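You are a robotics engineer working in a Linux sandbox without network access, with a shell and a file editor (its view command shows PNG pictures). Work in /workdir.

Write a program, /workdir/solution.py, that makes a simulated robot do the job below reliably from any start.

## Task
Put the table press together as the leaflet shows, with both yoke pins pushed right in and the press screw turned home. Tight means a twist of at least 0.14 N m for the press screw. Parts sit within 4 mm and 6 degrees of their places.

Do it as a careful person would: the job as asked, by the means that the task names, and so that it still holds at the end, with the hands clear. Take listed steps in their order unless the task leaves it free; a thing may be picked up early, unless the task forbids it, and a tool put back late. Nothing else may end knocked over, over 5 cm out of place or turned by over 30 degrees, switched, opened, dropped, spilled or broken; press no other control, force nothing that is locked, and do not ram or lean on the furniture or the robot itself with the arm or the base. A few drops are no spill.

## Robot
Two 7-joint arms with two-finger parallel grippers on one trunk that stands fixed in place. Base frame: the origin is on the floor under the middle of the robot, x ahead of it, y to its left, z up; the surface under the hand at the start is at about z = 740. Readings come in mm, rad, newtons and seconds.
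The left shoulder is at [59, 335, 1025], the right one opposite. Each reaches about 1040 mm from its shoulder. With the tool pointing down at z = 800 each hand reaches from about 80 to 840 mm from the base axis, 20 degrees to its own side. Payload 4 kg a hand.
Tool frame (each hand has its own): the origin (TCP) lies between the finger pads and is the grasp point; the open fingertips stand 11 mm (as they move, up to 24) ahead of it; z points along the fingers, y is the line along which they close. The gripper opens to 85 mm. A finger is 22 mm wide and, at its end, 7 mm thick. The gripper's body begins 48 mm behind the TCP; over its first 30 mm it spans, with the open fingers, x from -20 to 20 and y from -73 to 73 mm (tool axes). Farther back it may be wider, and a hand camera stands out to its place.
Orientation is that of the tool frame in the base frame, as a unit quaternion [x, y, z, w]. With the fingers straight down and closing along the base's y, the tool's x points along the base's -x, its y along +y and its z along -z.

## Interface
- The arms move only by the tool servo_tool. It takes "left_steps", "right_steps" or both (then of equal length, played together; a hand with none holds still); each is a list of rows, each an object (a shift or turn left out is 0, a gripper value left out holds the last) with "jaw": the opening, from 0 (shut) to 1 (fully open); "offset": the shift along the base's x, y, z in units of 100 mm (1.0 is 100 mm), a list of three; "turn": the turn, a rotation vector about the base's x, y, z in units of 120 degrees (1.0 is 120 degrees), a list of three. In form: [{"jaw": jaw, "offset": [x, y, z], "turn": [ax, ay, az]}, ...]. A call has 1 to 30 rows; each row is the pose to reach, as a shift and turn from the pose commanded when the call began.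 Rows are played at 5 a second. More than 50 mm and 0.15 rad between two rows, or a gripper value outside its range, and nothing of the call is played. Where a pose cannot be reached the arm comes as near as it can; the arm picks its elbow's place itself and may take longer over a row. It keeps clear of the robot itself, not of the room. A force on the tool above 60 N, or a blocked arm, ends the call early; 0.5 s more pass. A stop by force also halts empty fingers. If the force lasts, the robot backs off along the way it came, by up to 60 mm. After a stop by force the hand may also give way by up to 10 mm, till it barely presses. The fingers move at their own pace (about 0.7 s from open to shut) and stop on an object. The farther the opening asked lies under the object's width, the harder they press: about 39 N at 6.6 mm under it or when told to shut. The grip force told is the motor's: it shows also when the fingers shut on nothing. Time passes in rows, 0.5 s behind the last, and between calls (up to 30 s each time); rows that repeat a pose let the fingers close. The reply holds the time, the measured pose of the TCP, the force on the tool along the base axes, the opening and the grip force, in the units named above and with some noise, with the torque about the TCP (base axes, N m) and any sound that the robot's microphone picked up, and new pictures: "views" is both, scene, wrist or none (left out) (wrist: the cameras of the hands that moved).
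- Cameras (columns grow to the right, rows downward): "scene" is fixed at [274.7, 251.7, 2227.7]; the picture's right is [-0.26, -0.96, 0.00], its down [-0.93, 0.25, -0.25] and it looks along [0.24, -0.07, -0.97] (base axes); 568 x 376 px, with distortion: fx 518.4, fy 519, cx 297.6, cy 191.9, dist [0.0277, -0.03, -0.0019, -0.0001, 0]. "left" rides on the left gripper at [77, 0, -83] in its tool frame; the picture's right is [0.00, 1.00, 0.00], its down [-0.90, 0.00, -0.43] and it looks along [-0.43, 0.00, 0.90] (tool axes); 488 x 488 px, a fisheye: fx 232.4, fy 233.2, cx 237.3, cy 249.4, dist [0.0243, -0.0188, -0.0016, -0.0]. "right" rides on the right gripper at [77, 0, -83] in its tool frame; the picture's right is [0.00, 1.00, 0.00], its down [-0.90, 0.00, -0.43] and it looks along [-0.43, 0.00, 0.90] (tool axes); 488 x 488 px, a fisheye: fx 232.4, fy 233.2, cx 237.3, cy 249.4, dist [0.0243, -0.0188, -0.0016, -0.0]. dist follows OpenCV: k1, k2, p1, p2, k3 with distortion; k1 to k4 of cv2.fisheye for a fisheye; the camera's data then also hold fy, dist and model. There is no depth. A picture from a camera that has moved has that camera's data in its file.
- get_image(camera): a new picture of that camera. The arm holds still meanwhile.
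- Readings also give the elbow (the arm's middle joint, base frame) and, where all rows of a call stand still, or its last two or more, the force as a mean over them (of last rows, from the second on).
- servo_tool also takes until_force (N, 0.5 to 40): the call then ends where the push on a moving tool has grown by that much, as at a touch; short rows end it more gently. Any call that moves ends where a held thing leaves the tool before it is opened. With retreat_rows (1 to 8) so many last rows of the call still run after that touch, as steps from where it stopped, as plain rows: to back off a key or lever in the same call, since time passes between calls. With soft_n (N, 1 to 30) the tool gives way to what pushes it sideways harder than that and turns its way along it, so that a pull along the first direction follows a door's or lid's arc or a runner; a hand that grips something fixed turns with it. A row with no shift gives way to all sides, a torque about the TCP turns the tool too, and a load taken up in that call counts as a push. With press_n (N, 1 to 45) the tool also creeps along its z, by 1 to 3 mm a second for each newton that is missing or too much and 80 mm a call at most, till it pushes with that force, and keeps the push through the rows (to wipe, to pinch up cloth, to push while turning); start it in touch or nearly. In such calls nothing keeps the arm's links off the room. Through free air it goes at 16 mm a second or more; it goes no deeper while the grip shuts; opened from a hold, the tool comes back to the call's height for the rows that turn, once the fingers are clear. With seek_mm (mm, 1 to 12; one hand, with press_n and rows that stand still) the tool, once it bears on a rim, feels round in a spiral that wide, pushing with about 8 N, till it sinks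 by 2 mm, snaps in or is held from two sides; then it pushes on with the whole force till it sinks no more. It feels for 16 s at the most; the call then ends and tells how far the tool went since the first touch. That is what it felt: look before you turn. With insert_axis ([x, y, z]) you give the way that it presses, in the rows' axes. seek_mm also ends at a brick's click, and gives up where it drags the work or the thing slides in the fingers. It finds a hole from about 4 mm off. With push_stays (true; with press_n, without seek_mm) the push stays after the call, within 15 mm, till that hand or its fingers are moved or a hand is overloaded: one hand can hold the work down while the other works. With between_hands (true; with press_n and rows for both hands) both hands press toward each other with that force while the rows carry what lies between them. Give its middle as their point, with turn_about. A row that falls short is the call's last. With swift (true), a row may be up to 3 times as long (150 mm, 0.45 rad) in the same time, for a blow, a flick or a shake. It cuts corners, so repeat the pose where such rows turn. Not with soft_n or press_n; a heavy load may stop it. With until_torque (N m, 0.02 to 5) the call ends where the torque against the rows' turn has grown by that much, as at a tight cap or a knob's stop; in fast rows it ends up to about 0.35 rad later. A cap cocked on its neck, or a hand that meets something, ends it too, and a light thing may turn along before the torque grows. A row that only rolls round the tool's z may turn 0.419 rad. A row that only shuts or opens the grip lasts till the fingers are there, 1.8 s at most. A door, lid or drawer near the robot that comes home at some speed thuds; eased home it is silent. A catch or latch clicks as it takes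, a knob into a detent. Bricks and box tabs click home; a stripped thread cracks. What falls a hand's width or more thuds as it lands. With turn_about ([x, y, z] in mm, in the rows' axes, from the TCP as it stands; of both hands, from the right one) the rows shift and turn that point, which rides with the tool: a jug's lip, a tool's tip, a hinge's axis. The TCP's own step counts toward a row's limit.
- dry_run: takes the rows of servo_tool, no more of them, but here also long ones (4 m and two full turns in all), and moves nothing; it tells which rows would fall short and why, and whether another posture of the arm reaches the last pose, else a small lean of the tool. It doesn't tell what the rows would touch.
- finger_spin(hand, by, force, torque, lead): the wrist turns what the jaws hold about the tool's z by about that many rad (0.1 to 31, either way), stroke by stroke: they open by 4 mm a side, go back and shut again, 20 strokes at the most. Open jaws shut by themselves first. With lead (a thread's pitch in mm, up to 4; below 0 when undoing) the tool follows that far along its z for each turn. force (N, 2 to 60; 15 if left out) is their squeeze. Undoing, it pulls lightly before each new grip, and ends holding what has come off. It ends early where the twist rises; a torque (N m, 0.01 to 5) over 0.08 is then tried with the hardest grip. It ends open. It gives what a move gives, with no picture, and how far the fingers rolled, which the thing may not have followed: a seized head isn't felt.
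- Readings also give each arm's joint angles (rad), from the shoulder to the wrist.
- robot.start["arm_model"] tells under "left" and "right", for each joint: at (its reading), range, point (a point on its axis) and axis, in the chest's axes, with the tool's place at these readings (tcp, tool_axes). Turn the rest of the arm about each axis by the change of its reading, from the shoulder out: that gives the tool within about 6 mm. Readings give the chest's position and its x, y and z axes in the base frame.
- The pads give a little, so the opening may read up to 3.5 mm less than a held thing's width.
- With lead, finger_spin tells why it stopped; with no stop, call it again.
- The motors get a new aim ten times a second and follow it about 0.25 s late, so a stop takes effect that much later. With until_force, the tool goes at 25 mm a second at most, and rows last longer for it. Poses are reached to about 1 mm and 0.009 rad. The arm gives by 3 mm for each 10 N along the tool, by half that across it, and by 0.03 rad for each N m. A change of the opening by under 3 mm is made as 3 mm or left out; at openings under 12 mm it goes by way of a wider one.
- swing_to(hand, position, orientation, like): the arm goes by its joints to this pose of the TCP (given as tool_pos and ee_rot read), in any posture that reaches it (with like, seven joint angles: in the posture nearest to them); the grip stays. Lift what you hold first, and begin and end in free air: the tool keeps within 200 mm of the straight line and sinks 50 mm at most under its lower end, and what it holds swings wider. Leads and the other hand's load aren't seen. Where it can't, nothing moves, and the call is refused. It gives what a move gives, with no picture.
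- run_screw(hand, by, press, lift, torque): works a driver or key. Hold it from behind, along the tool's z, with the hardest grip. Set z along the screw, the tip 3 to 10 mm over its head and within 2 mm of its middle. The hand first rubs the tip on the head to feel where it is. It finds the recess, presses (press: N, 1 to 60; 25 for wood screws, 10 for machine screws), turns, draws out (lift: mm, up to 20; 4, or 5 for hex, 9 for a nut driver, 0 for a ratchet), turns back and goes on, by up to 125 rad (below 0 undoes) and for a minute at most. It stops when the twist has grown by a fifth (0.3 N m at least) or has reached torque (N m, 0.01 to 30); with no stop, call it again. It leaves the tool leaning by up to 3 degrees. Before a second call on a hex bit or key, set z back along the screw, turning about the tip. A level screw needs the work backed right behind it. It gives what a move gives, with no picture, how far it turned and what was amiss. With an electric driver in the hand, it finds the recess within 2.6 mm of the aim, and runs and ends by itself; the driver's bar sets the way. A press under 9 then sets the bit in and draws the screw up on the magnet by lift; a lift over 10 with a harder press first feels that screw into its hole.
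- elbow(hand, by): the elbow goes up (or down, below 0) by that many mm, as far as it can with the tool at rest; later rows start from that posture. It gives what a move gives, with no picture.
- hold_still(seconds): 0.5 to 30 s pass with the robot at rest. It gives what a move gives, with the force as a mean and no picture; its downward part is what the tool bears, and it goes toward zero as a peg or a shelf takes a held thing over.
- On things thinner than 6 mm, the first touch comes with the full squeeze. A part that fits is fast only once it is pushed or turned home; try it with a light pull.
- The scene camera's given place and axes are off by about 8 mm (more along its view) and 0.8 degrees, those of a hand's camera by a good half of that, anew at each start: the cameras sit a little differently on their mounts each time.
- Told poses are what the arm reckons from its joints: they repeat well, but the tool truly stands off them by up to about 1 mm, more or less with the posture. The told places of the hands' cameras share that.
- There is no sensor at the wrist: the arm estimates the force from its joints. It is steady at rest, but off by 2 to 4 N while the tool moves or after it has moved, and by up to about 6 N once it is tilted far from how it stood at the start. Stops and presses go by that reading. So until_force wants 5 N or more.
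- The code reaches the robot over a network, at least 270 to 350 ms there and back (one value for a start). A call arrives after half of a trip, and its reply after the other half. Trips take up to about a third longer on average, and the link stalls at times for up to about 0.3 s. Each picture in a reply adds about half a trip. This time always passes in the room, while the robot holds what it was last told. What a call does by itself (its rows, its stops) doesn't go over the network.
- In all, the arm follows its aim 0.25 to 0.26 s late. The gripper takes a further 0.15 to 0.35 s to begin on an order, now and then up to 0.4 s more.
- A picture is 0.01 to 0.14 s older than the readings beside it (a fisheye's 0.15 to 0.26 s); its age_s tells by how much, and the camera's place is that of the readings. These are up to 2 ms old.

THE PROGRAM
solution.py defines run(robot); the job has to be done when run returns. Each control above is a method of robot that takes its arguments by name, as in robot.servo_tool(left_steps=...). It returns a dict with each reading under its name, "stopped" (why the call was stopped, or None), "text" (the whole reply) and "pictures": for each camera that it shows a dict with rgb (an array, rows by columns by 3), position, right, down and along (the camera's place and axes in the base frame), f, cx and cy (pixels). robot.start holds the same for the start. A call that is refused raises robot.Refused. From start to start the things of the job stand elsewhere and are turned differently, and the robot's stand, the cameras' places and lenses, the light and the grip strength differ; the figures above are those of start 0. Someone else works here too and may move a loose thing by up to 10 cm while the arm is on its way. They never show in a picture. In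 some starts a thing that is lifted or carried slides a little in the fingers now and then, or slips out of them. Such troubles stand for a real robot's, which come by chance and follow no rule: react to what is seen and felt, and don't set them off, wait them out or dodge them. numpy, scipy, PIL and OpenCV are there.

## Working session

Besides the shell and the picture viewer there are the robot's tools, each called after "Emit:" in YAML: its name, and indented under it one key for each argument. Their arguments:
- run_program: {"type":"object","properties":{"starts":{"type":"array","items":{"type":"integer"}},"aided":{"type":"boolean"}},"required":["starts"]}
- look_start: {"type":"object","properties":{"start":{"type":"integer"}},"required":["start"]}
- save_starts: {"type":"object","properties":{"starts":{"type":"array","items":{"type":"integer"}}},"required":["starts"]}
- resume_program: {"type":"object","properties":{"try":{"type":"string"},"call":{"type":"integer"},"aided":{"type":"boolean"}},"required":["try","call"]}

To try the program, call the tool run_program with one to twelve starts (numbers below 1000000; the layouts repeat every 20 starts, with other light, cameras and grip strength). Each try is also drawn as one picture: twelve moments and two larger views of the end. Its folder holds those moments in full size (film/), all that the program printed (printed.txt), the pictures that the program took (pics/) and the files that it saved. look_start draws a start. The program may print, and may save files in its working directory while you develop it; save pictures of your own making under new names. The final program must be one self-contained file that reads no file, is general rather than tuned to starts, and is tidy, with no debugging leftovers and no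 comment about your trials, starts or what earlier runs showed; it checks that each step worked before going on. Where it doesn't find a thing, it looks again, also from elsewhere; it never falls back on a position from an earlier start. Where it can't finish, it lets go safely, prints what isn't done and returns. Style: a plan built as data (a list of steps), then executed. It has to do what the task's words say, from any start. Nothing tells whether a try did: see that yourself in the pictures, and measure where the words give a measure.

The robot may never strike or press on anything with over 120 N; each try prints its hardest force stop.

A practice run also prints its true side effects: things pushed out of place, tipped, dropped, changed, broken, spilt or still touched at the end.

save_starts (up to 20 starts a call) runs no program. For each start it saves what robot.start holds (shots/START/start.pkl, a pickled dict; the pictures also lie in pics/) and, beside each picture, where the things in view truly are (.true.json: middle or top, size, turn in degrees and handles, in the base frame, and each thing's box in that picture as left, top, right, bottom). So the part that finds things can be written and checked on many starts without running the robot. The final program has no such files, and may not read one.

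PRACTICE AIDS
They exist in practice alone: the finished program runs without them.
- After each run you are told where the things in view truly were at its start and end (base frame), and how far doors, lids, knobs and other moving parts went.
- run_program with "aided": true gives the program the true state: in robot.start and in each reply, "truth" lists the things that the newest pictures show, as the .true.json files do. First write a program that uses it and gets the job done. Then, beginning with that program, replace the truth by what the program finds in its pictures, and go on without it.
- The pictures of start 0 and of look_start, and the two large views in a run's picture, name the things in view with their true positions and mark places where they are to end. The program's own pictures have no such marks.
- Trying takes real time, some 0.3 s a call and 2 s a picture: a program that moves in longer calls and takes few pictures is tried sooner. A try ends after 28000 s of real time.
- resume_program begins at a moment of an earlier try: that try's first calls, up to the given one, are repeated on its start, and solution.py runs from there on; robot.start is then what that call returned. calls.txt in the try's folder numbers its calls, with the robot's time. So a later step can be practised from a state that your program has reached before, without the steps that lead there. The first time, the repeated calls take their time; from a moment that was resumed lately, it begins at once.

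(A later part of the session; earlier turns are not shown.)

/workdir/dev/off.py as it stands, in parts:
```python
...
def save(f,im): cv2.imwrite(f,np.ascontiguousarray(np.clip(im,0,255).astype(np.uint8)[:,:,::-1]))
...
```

View /workdir/v/end043a.png

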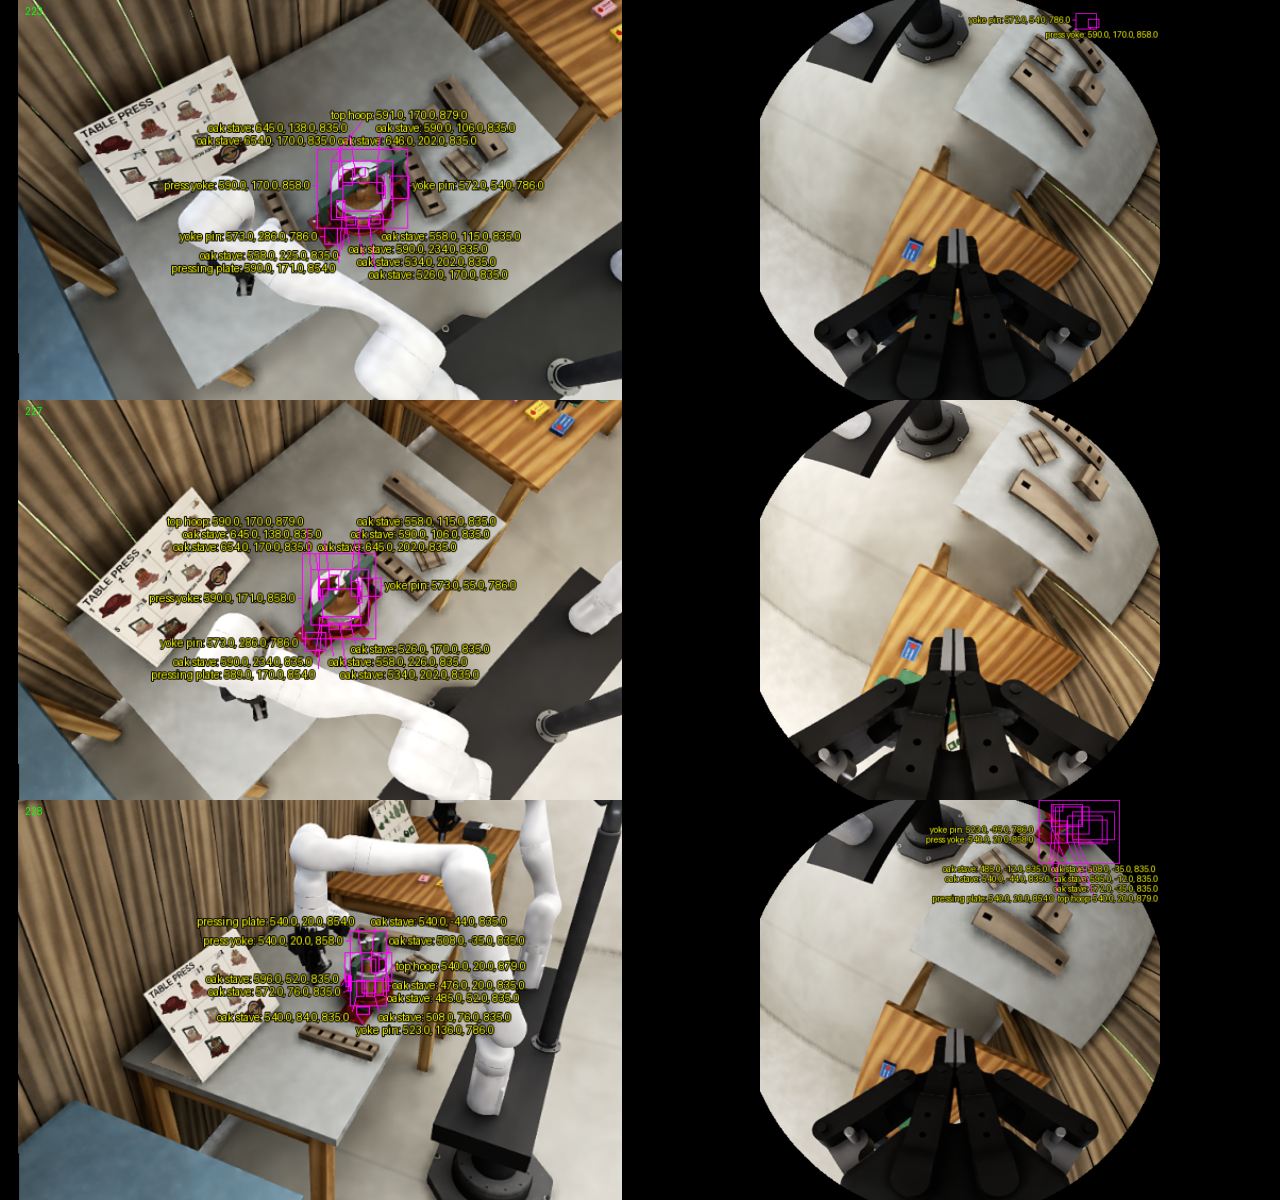

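View /workdir/v/end043b.png

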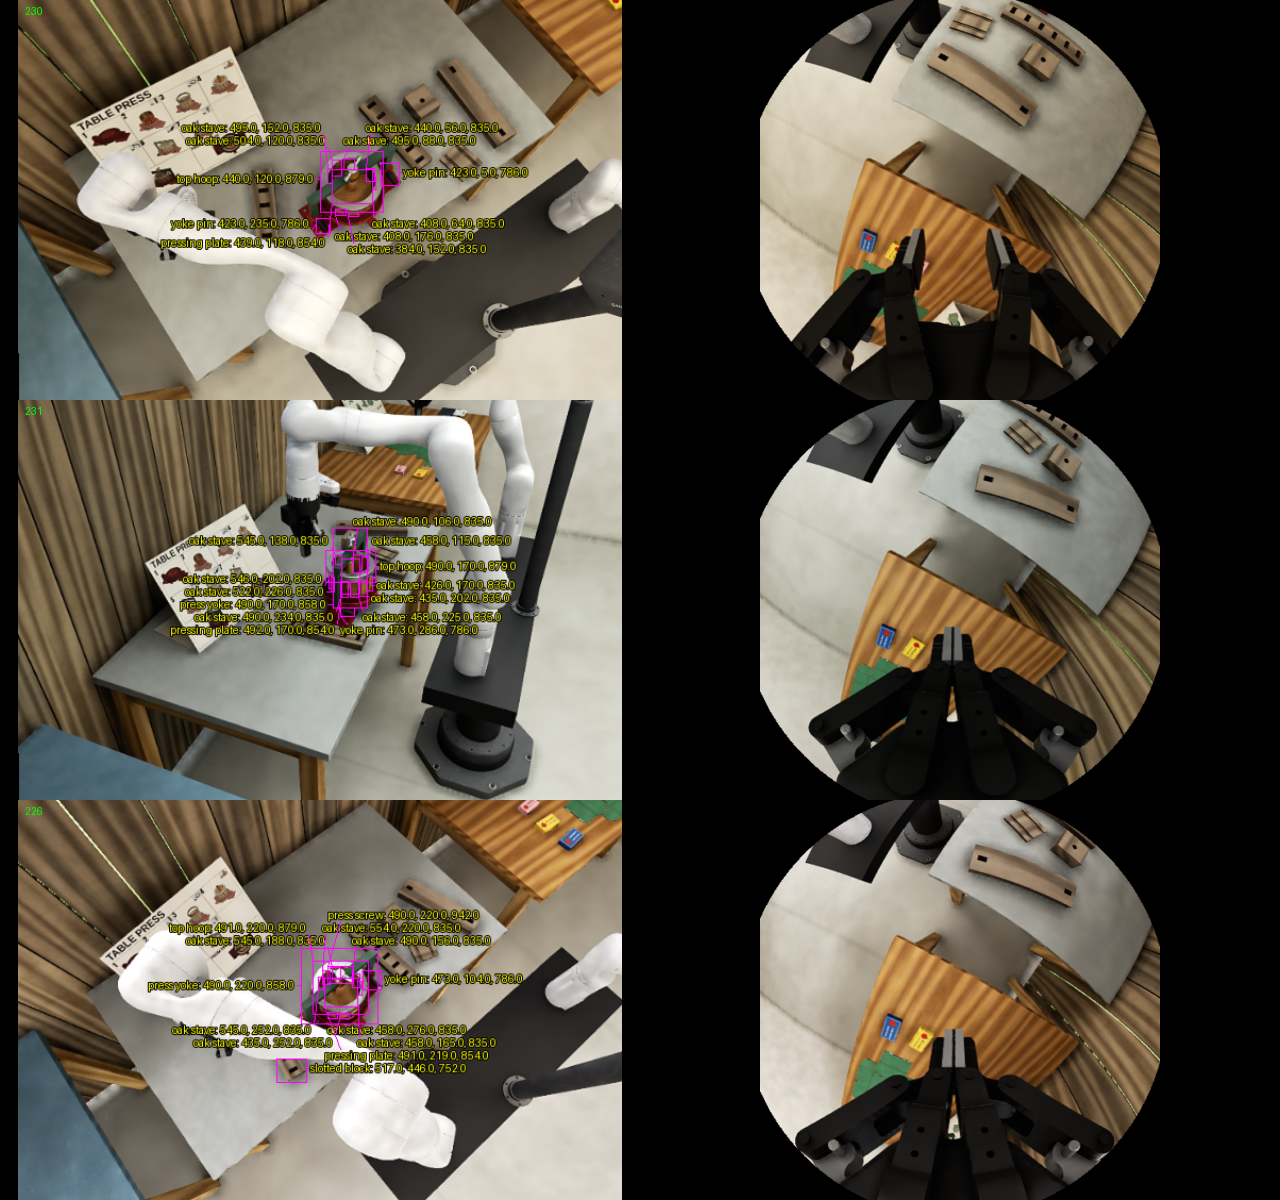

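```bash
cd /workdir && python3 - <<'E'
from PIL import Image, ImageDraw
import glob
C={223:(362,185),227:(342,197),228:(368,165),230:(352,185),231:(352,170),226:(342,190)}
W=Image.new('RGB',(1500,1500))
for i,(s,(x,y)) in enumerate(C.items()):
    im=Image.open(glob.glob(f'runs/043_start{s}/film/11_*')[0]).convert('RGB').crop((x-62,y-62,x+63,y+63)).resize((500,500),Image.LANCZOS)
    ImageDraw.Draw(im).text((5,5),str(s),fill=(0,255,0)); W.paste(im,(500*(i%3),500*(i//3)))
for i,(s,k) in enumerate(((226,-1),(231,-1),(230,-1))):
    f=sorted(glob.glob(f'runs/043_start{s}/pics/*.png'))[k]
    im=Image.open(f).convert('RGB'); ImageDraw.Draw(im).text((5,5),f[10:],fill=(0,255,0)); W.paste(im,(500*i,1000))
W.save('v/end043c.png')
E
ls runs/043_start226/pics/*.png | tail -12 | xargs -n1 basename | tr '\n' ' '
```

```text
396_right.png 402_right.png 416_right.png 422_right.png 437_left.png 446_left.png 461_left.png 464_left.png 466_left.png 468_left.png 472_right.png 478_right.png 
```

View /workdir/v/end043c.png

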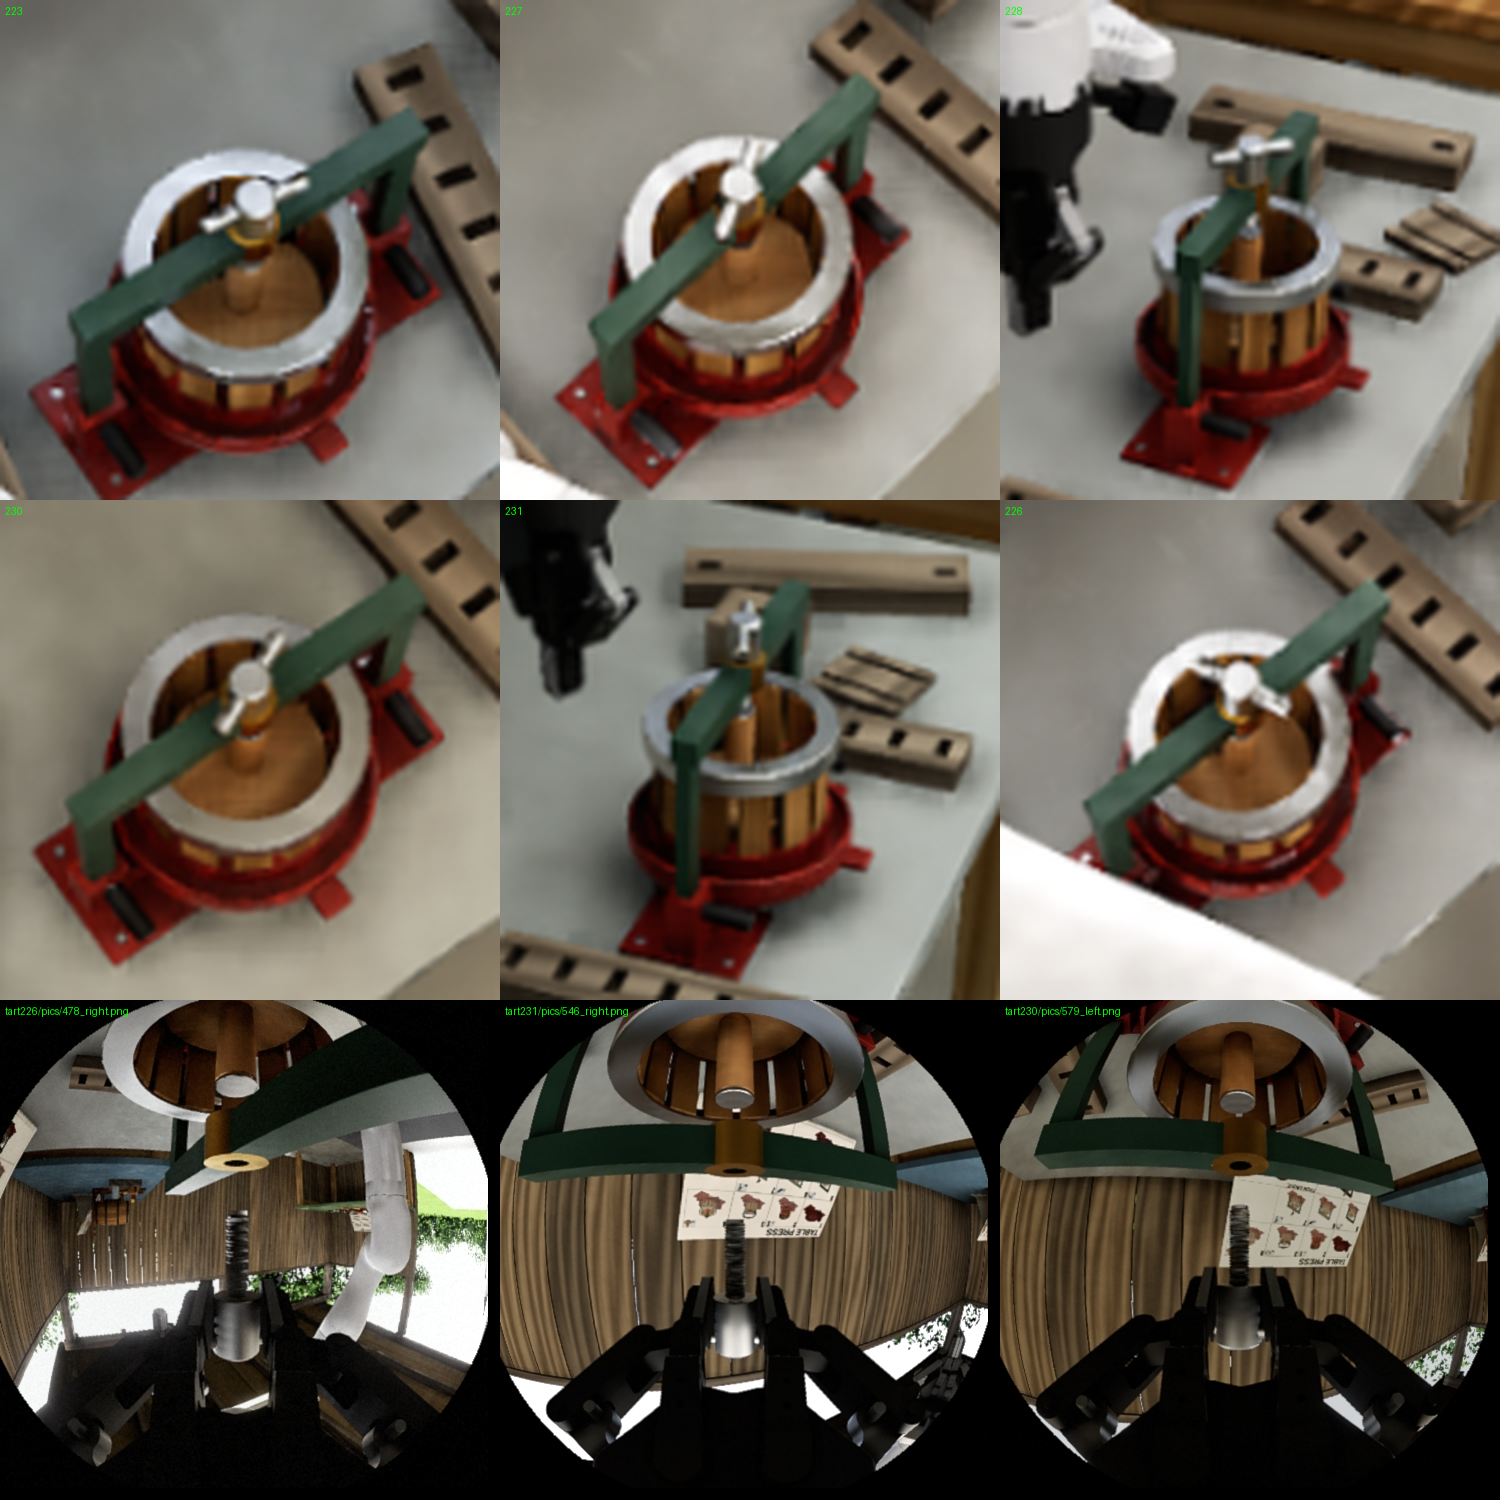

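```bash
cd /workdir && python3 - <<'E'
from PIL import Image, ImageDraw
import glob
fs=[f'runs/043_start226/pics/{n}_left.png' for n in (461,464,466,468)]
all231=sorted(glob.glob('runs/043_start231/pics/*.png'))
print([f.split('/')[-1][:-4] for f in all231[-22:]])
fs+=all231[-16:-8]
W=Image.new('RGB',(488*4,488*3))
for i,f in enumerate(fs):
    im=Image.open(f).convert('RGB'); ImageDraw.Draw(im).text((5,5),f[10:],fill=(0,255,0)); W.paste(im,(488*(i%4),488*(i//4)))
W.save('v/end043d.png')
E
cmp solution.py bak/solution_043.py && cmp solution.py runs/043_start235/solution.py && echo same
```

```text
['331_right', '337_right', '367_right', '373_right', '393_right', '399_right', '414_left', '420_left', '438_left', '444_left', '459_right', '465_right', '482_right', '488_right', '503_left', '509_left', '529_left', '531_left', '533_left', '535_left', '540_right', '546_right']
same
```

View /workdir/v/end043d.png

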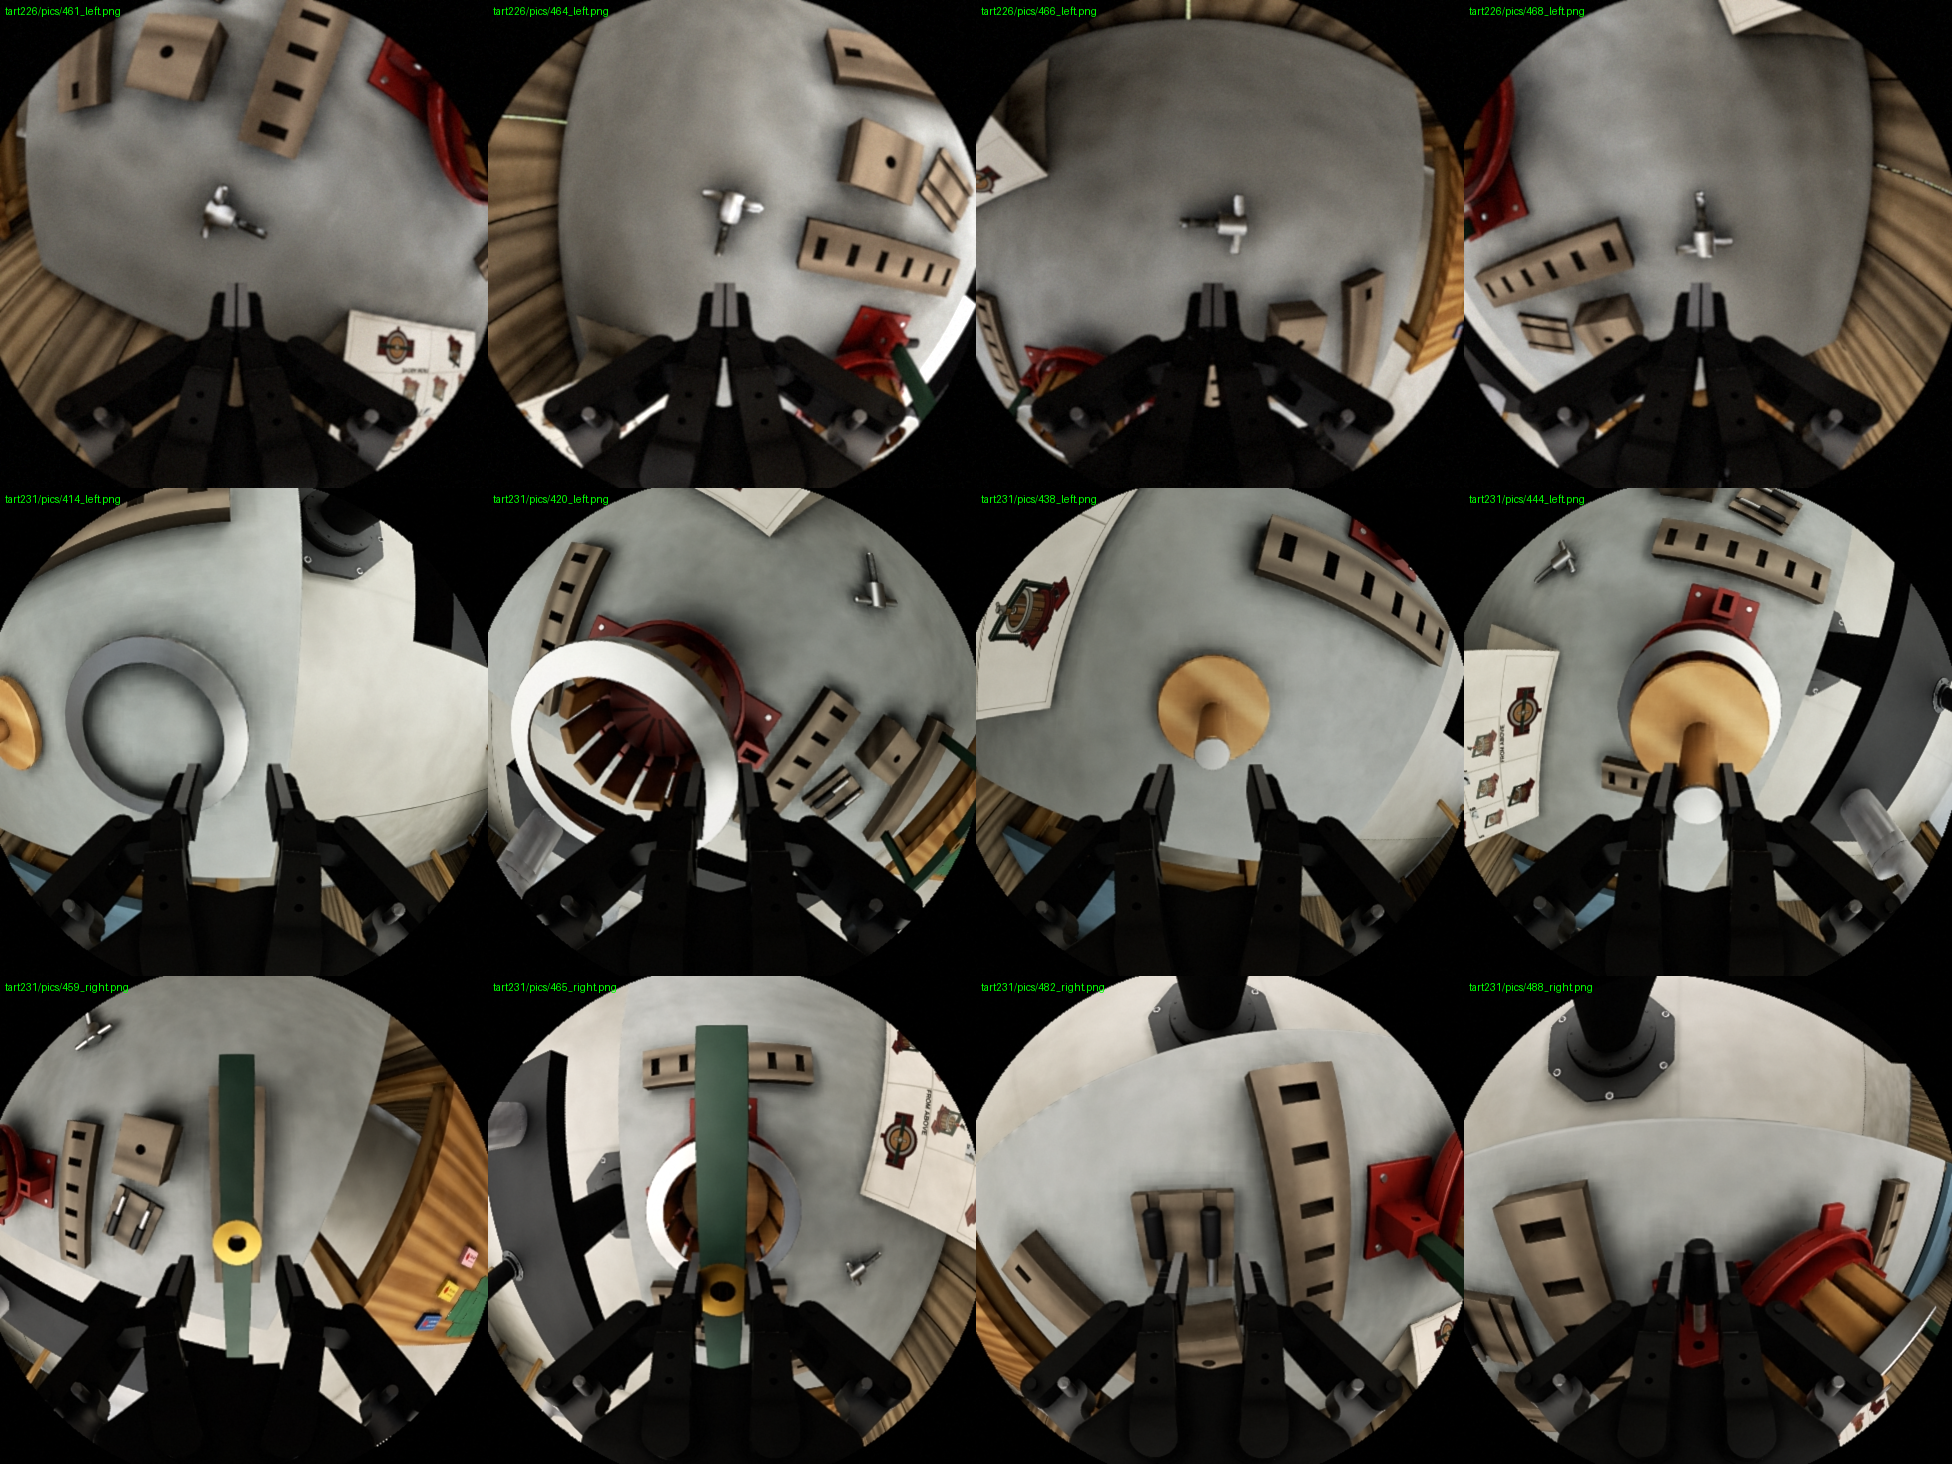

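```bash
cd /workdir && ls runs/043_start226/film; python3 - <<'E'
from PIL import Image, ImageDraw
import glob
fs=sorted(glob.glob('runs/043_start226/film/*'))[-3:]
W=Image.new('RGB',(1500,1000))
for i,f in enumerate(fs):
    im=Image.open(f).convert('RGB').crop((270,135,395,260)).resize((500,500),Image.LANCZOS)
    ImageDraw.Draw(im).text((5,5),f[10:],fill=(0,255,0)); W.paste(im,(500*i,0))
for i,n in enumerate(('446_left','472_right','478_right')):
    im=Image.open(f'runs/043_start226/pics/{n}.png').convert('RGB'); ImageDraw.Draw(im).text((5,5),n,fill=(0,255,0)); W.paste(im,(500*i,500))
W.save('v/end043e.png')
E
sed -n 444,462p runs/043_start226/calls.txt | cut -c1-200
```

```text
00_0s.png
01_40s.png
02_81s.png
03_160s.png
04_236s.png
05_326s.png
06_460s.png
07_632s.png
08_821s.png
09_1018s.png
10_1192s.png
11_1356s.png
444 1062.4 s servo_tool
445 1065.1 s servo_tool
446 1066.1 s servo_tool
447 1071.3 s servo_tool
448 1072.7 s servo_tool
449 1074.7 s servo_tool
450 1075.8 s servo_tool
451 1079.0 s servo_tool
452 1082.2 s servo_tool
453 1084.9 s servo_tool
454 1086.0 s servo_tool
455 1091.2 s servo_tool
456 1092.4 s servo_tool
457 1094.6 s servo_tool
458 1095.7 s servo_tool
459 1098.9 s servo_tool
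460 1102.1 s servo_tool
461 1104.2 s servo_tool
462 1105.3 s servo_tool
```

View /workdir/v/end043e.png

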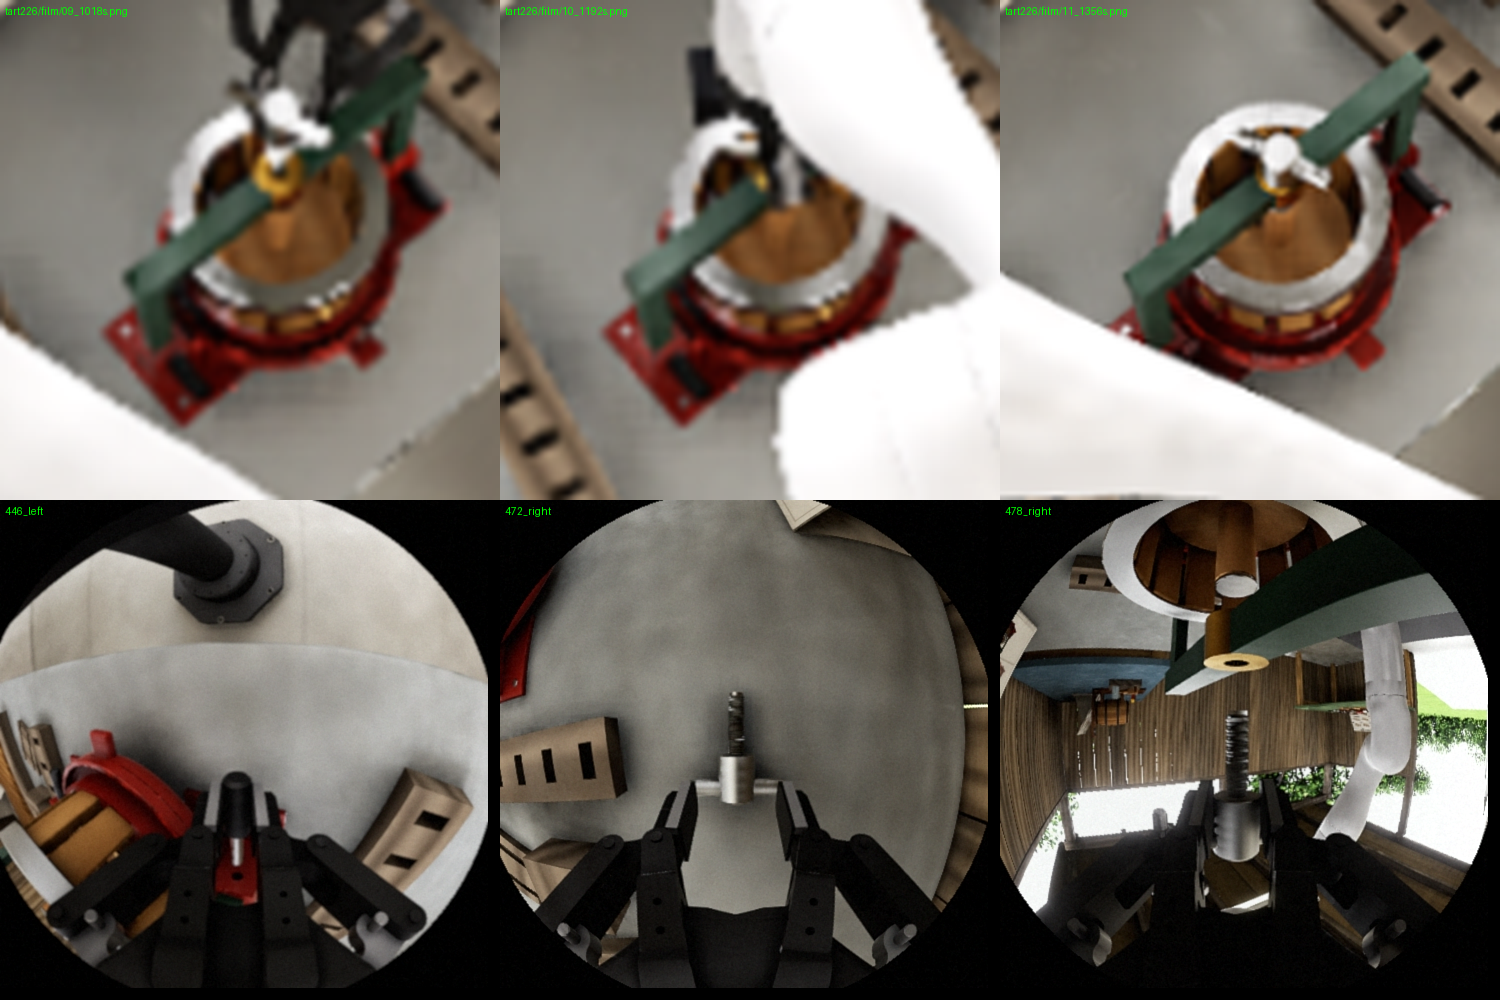

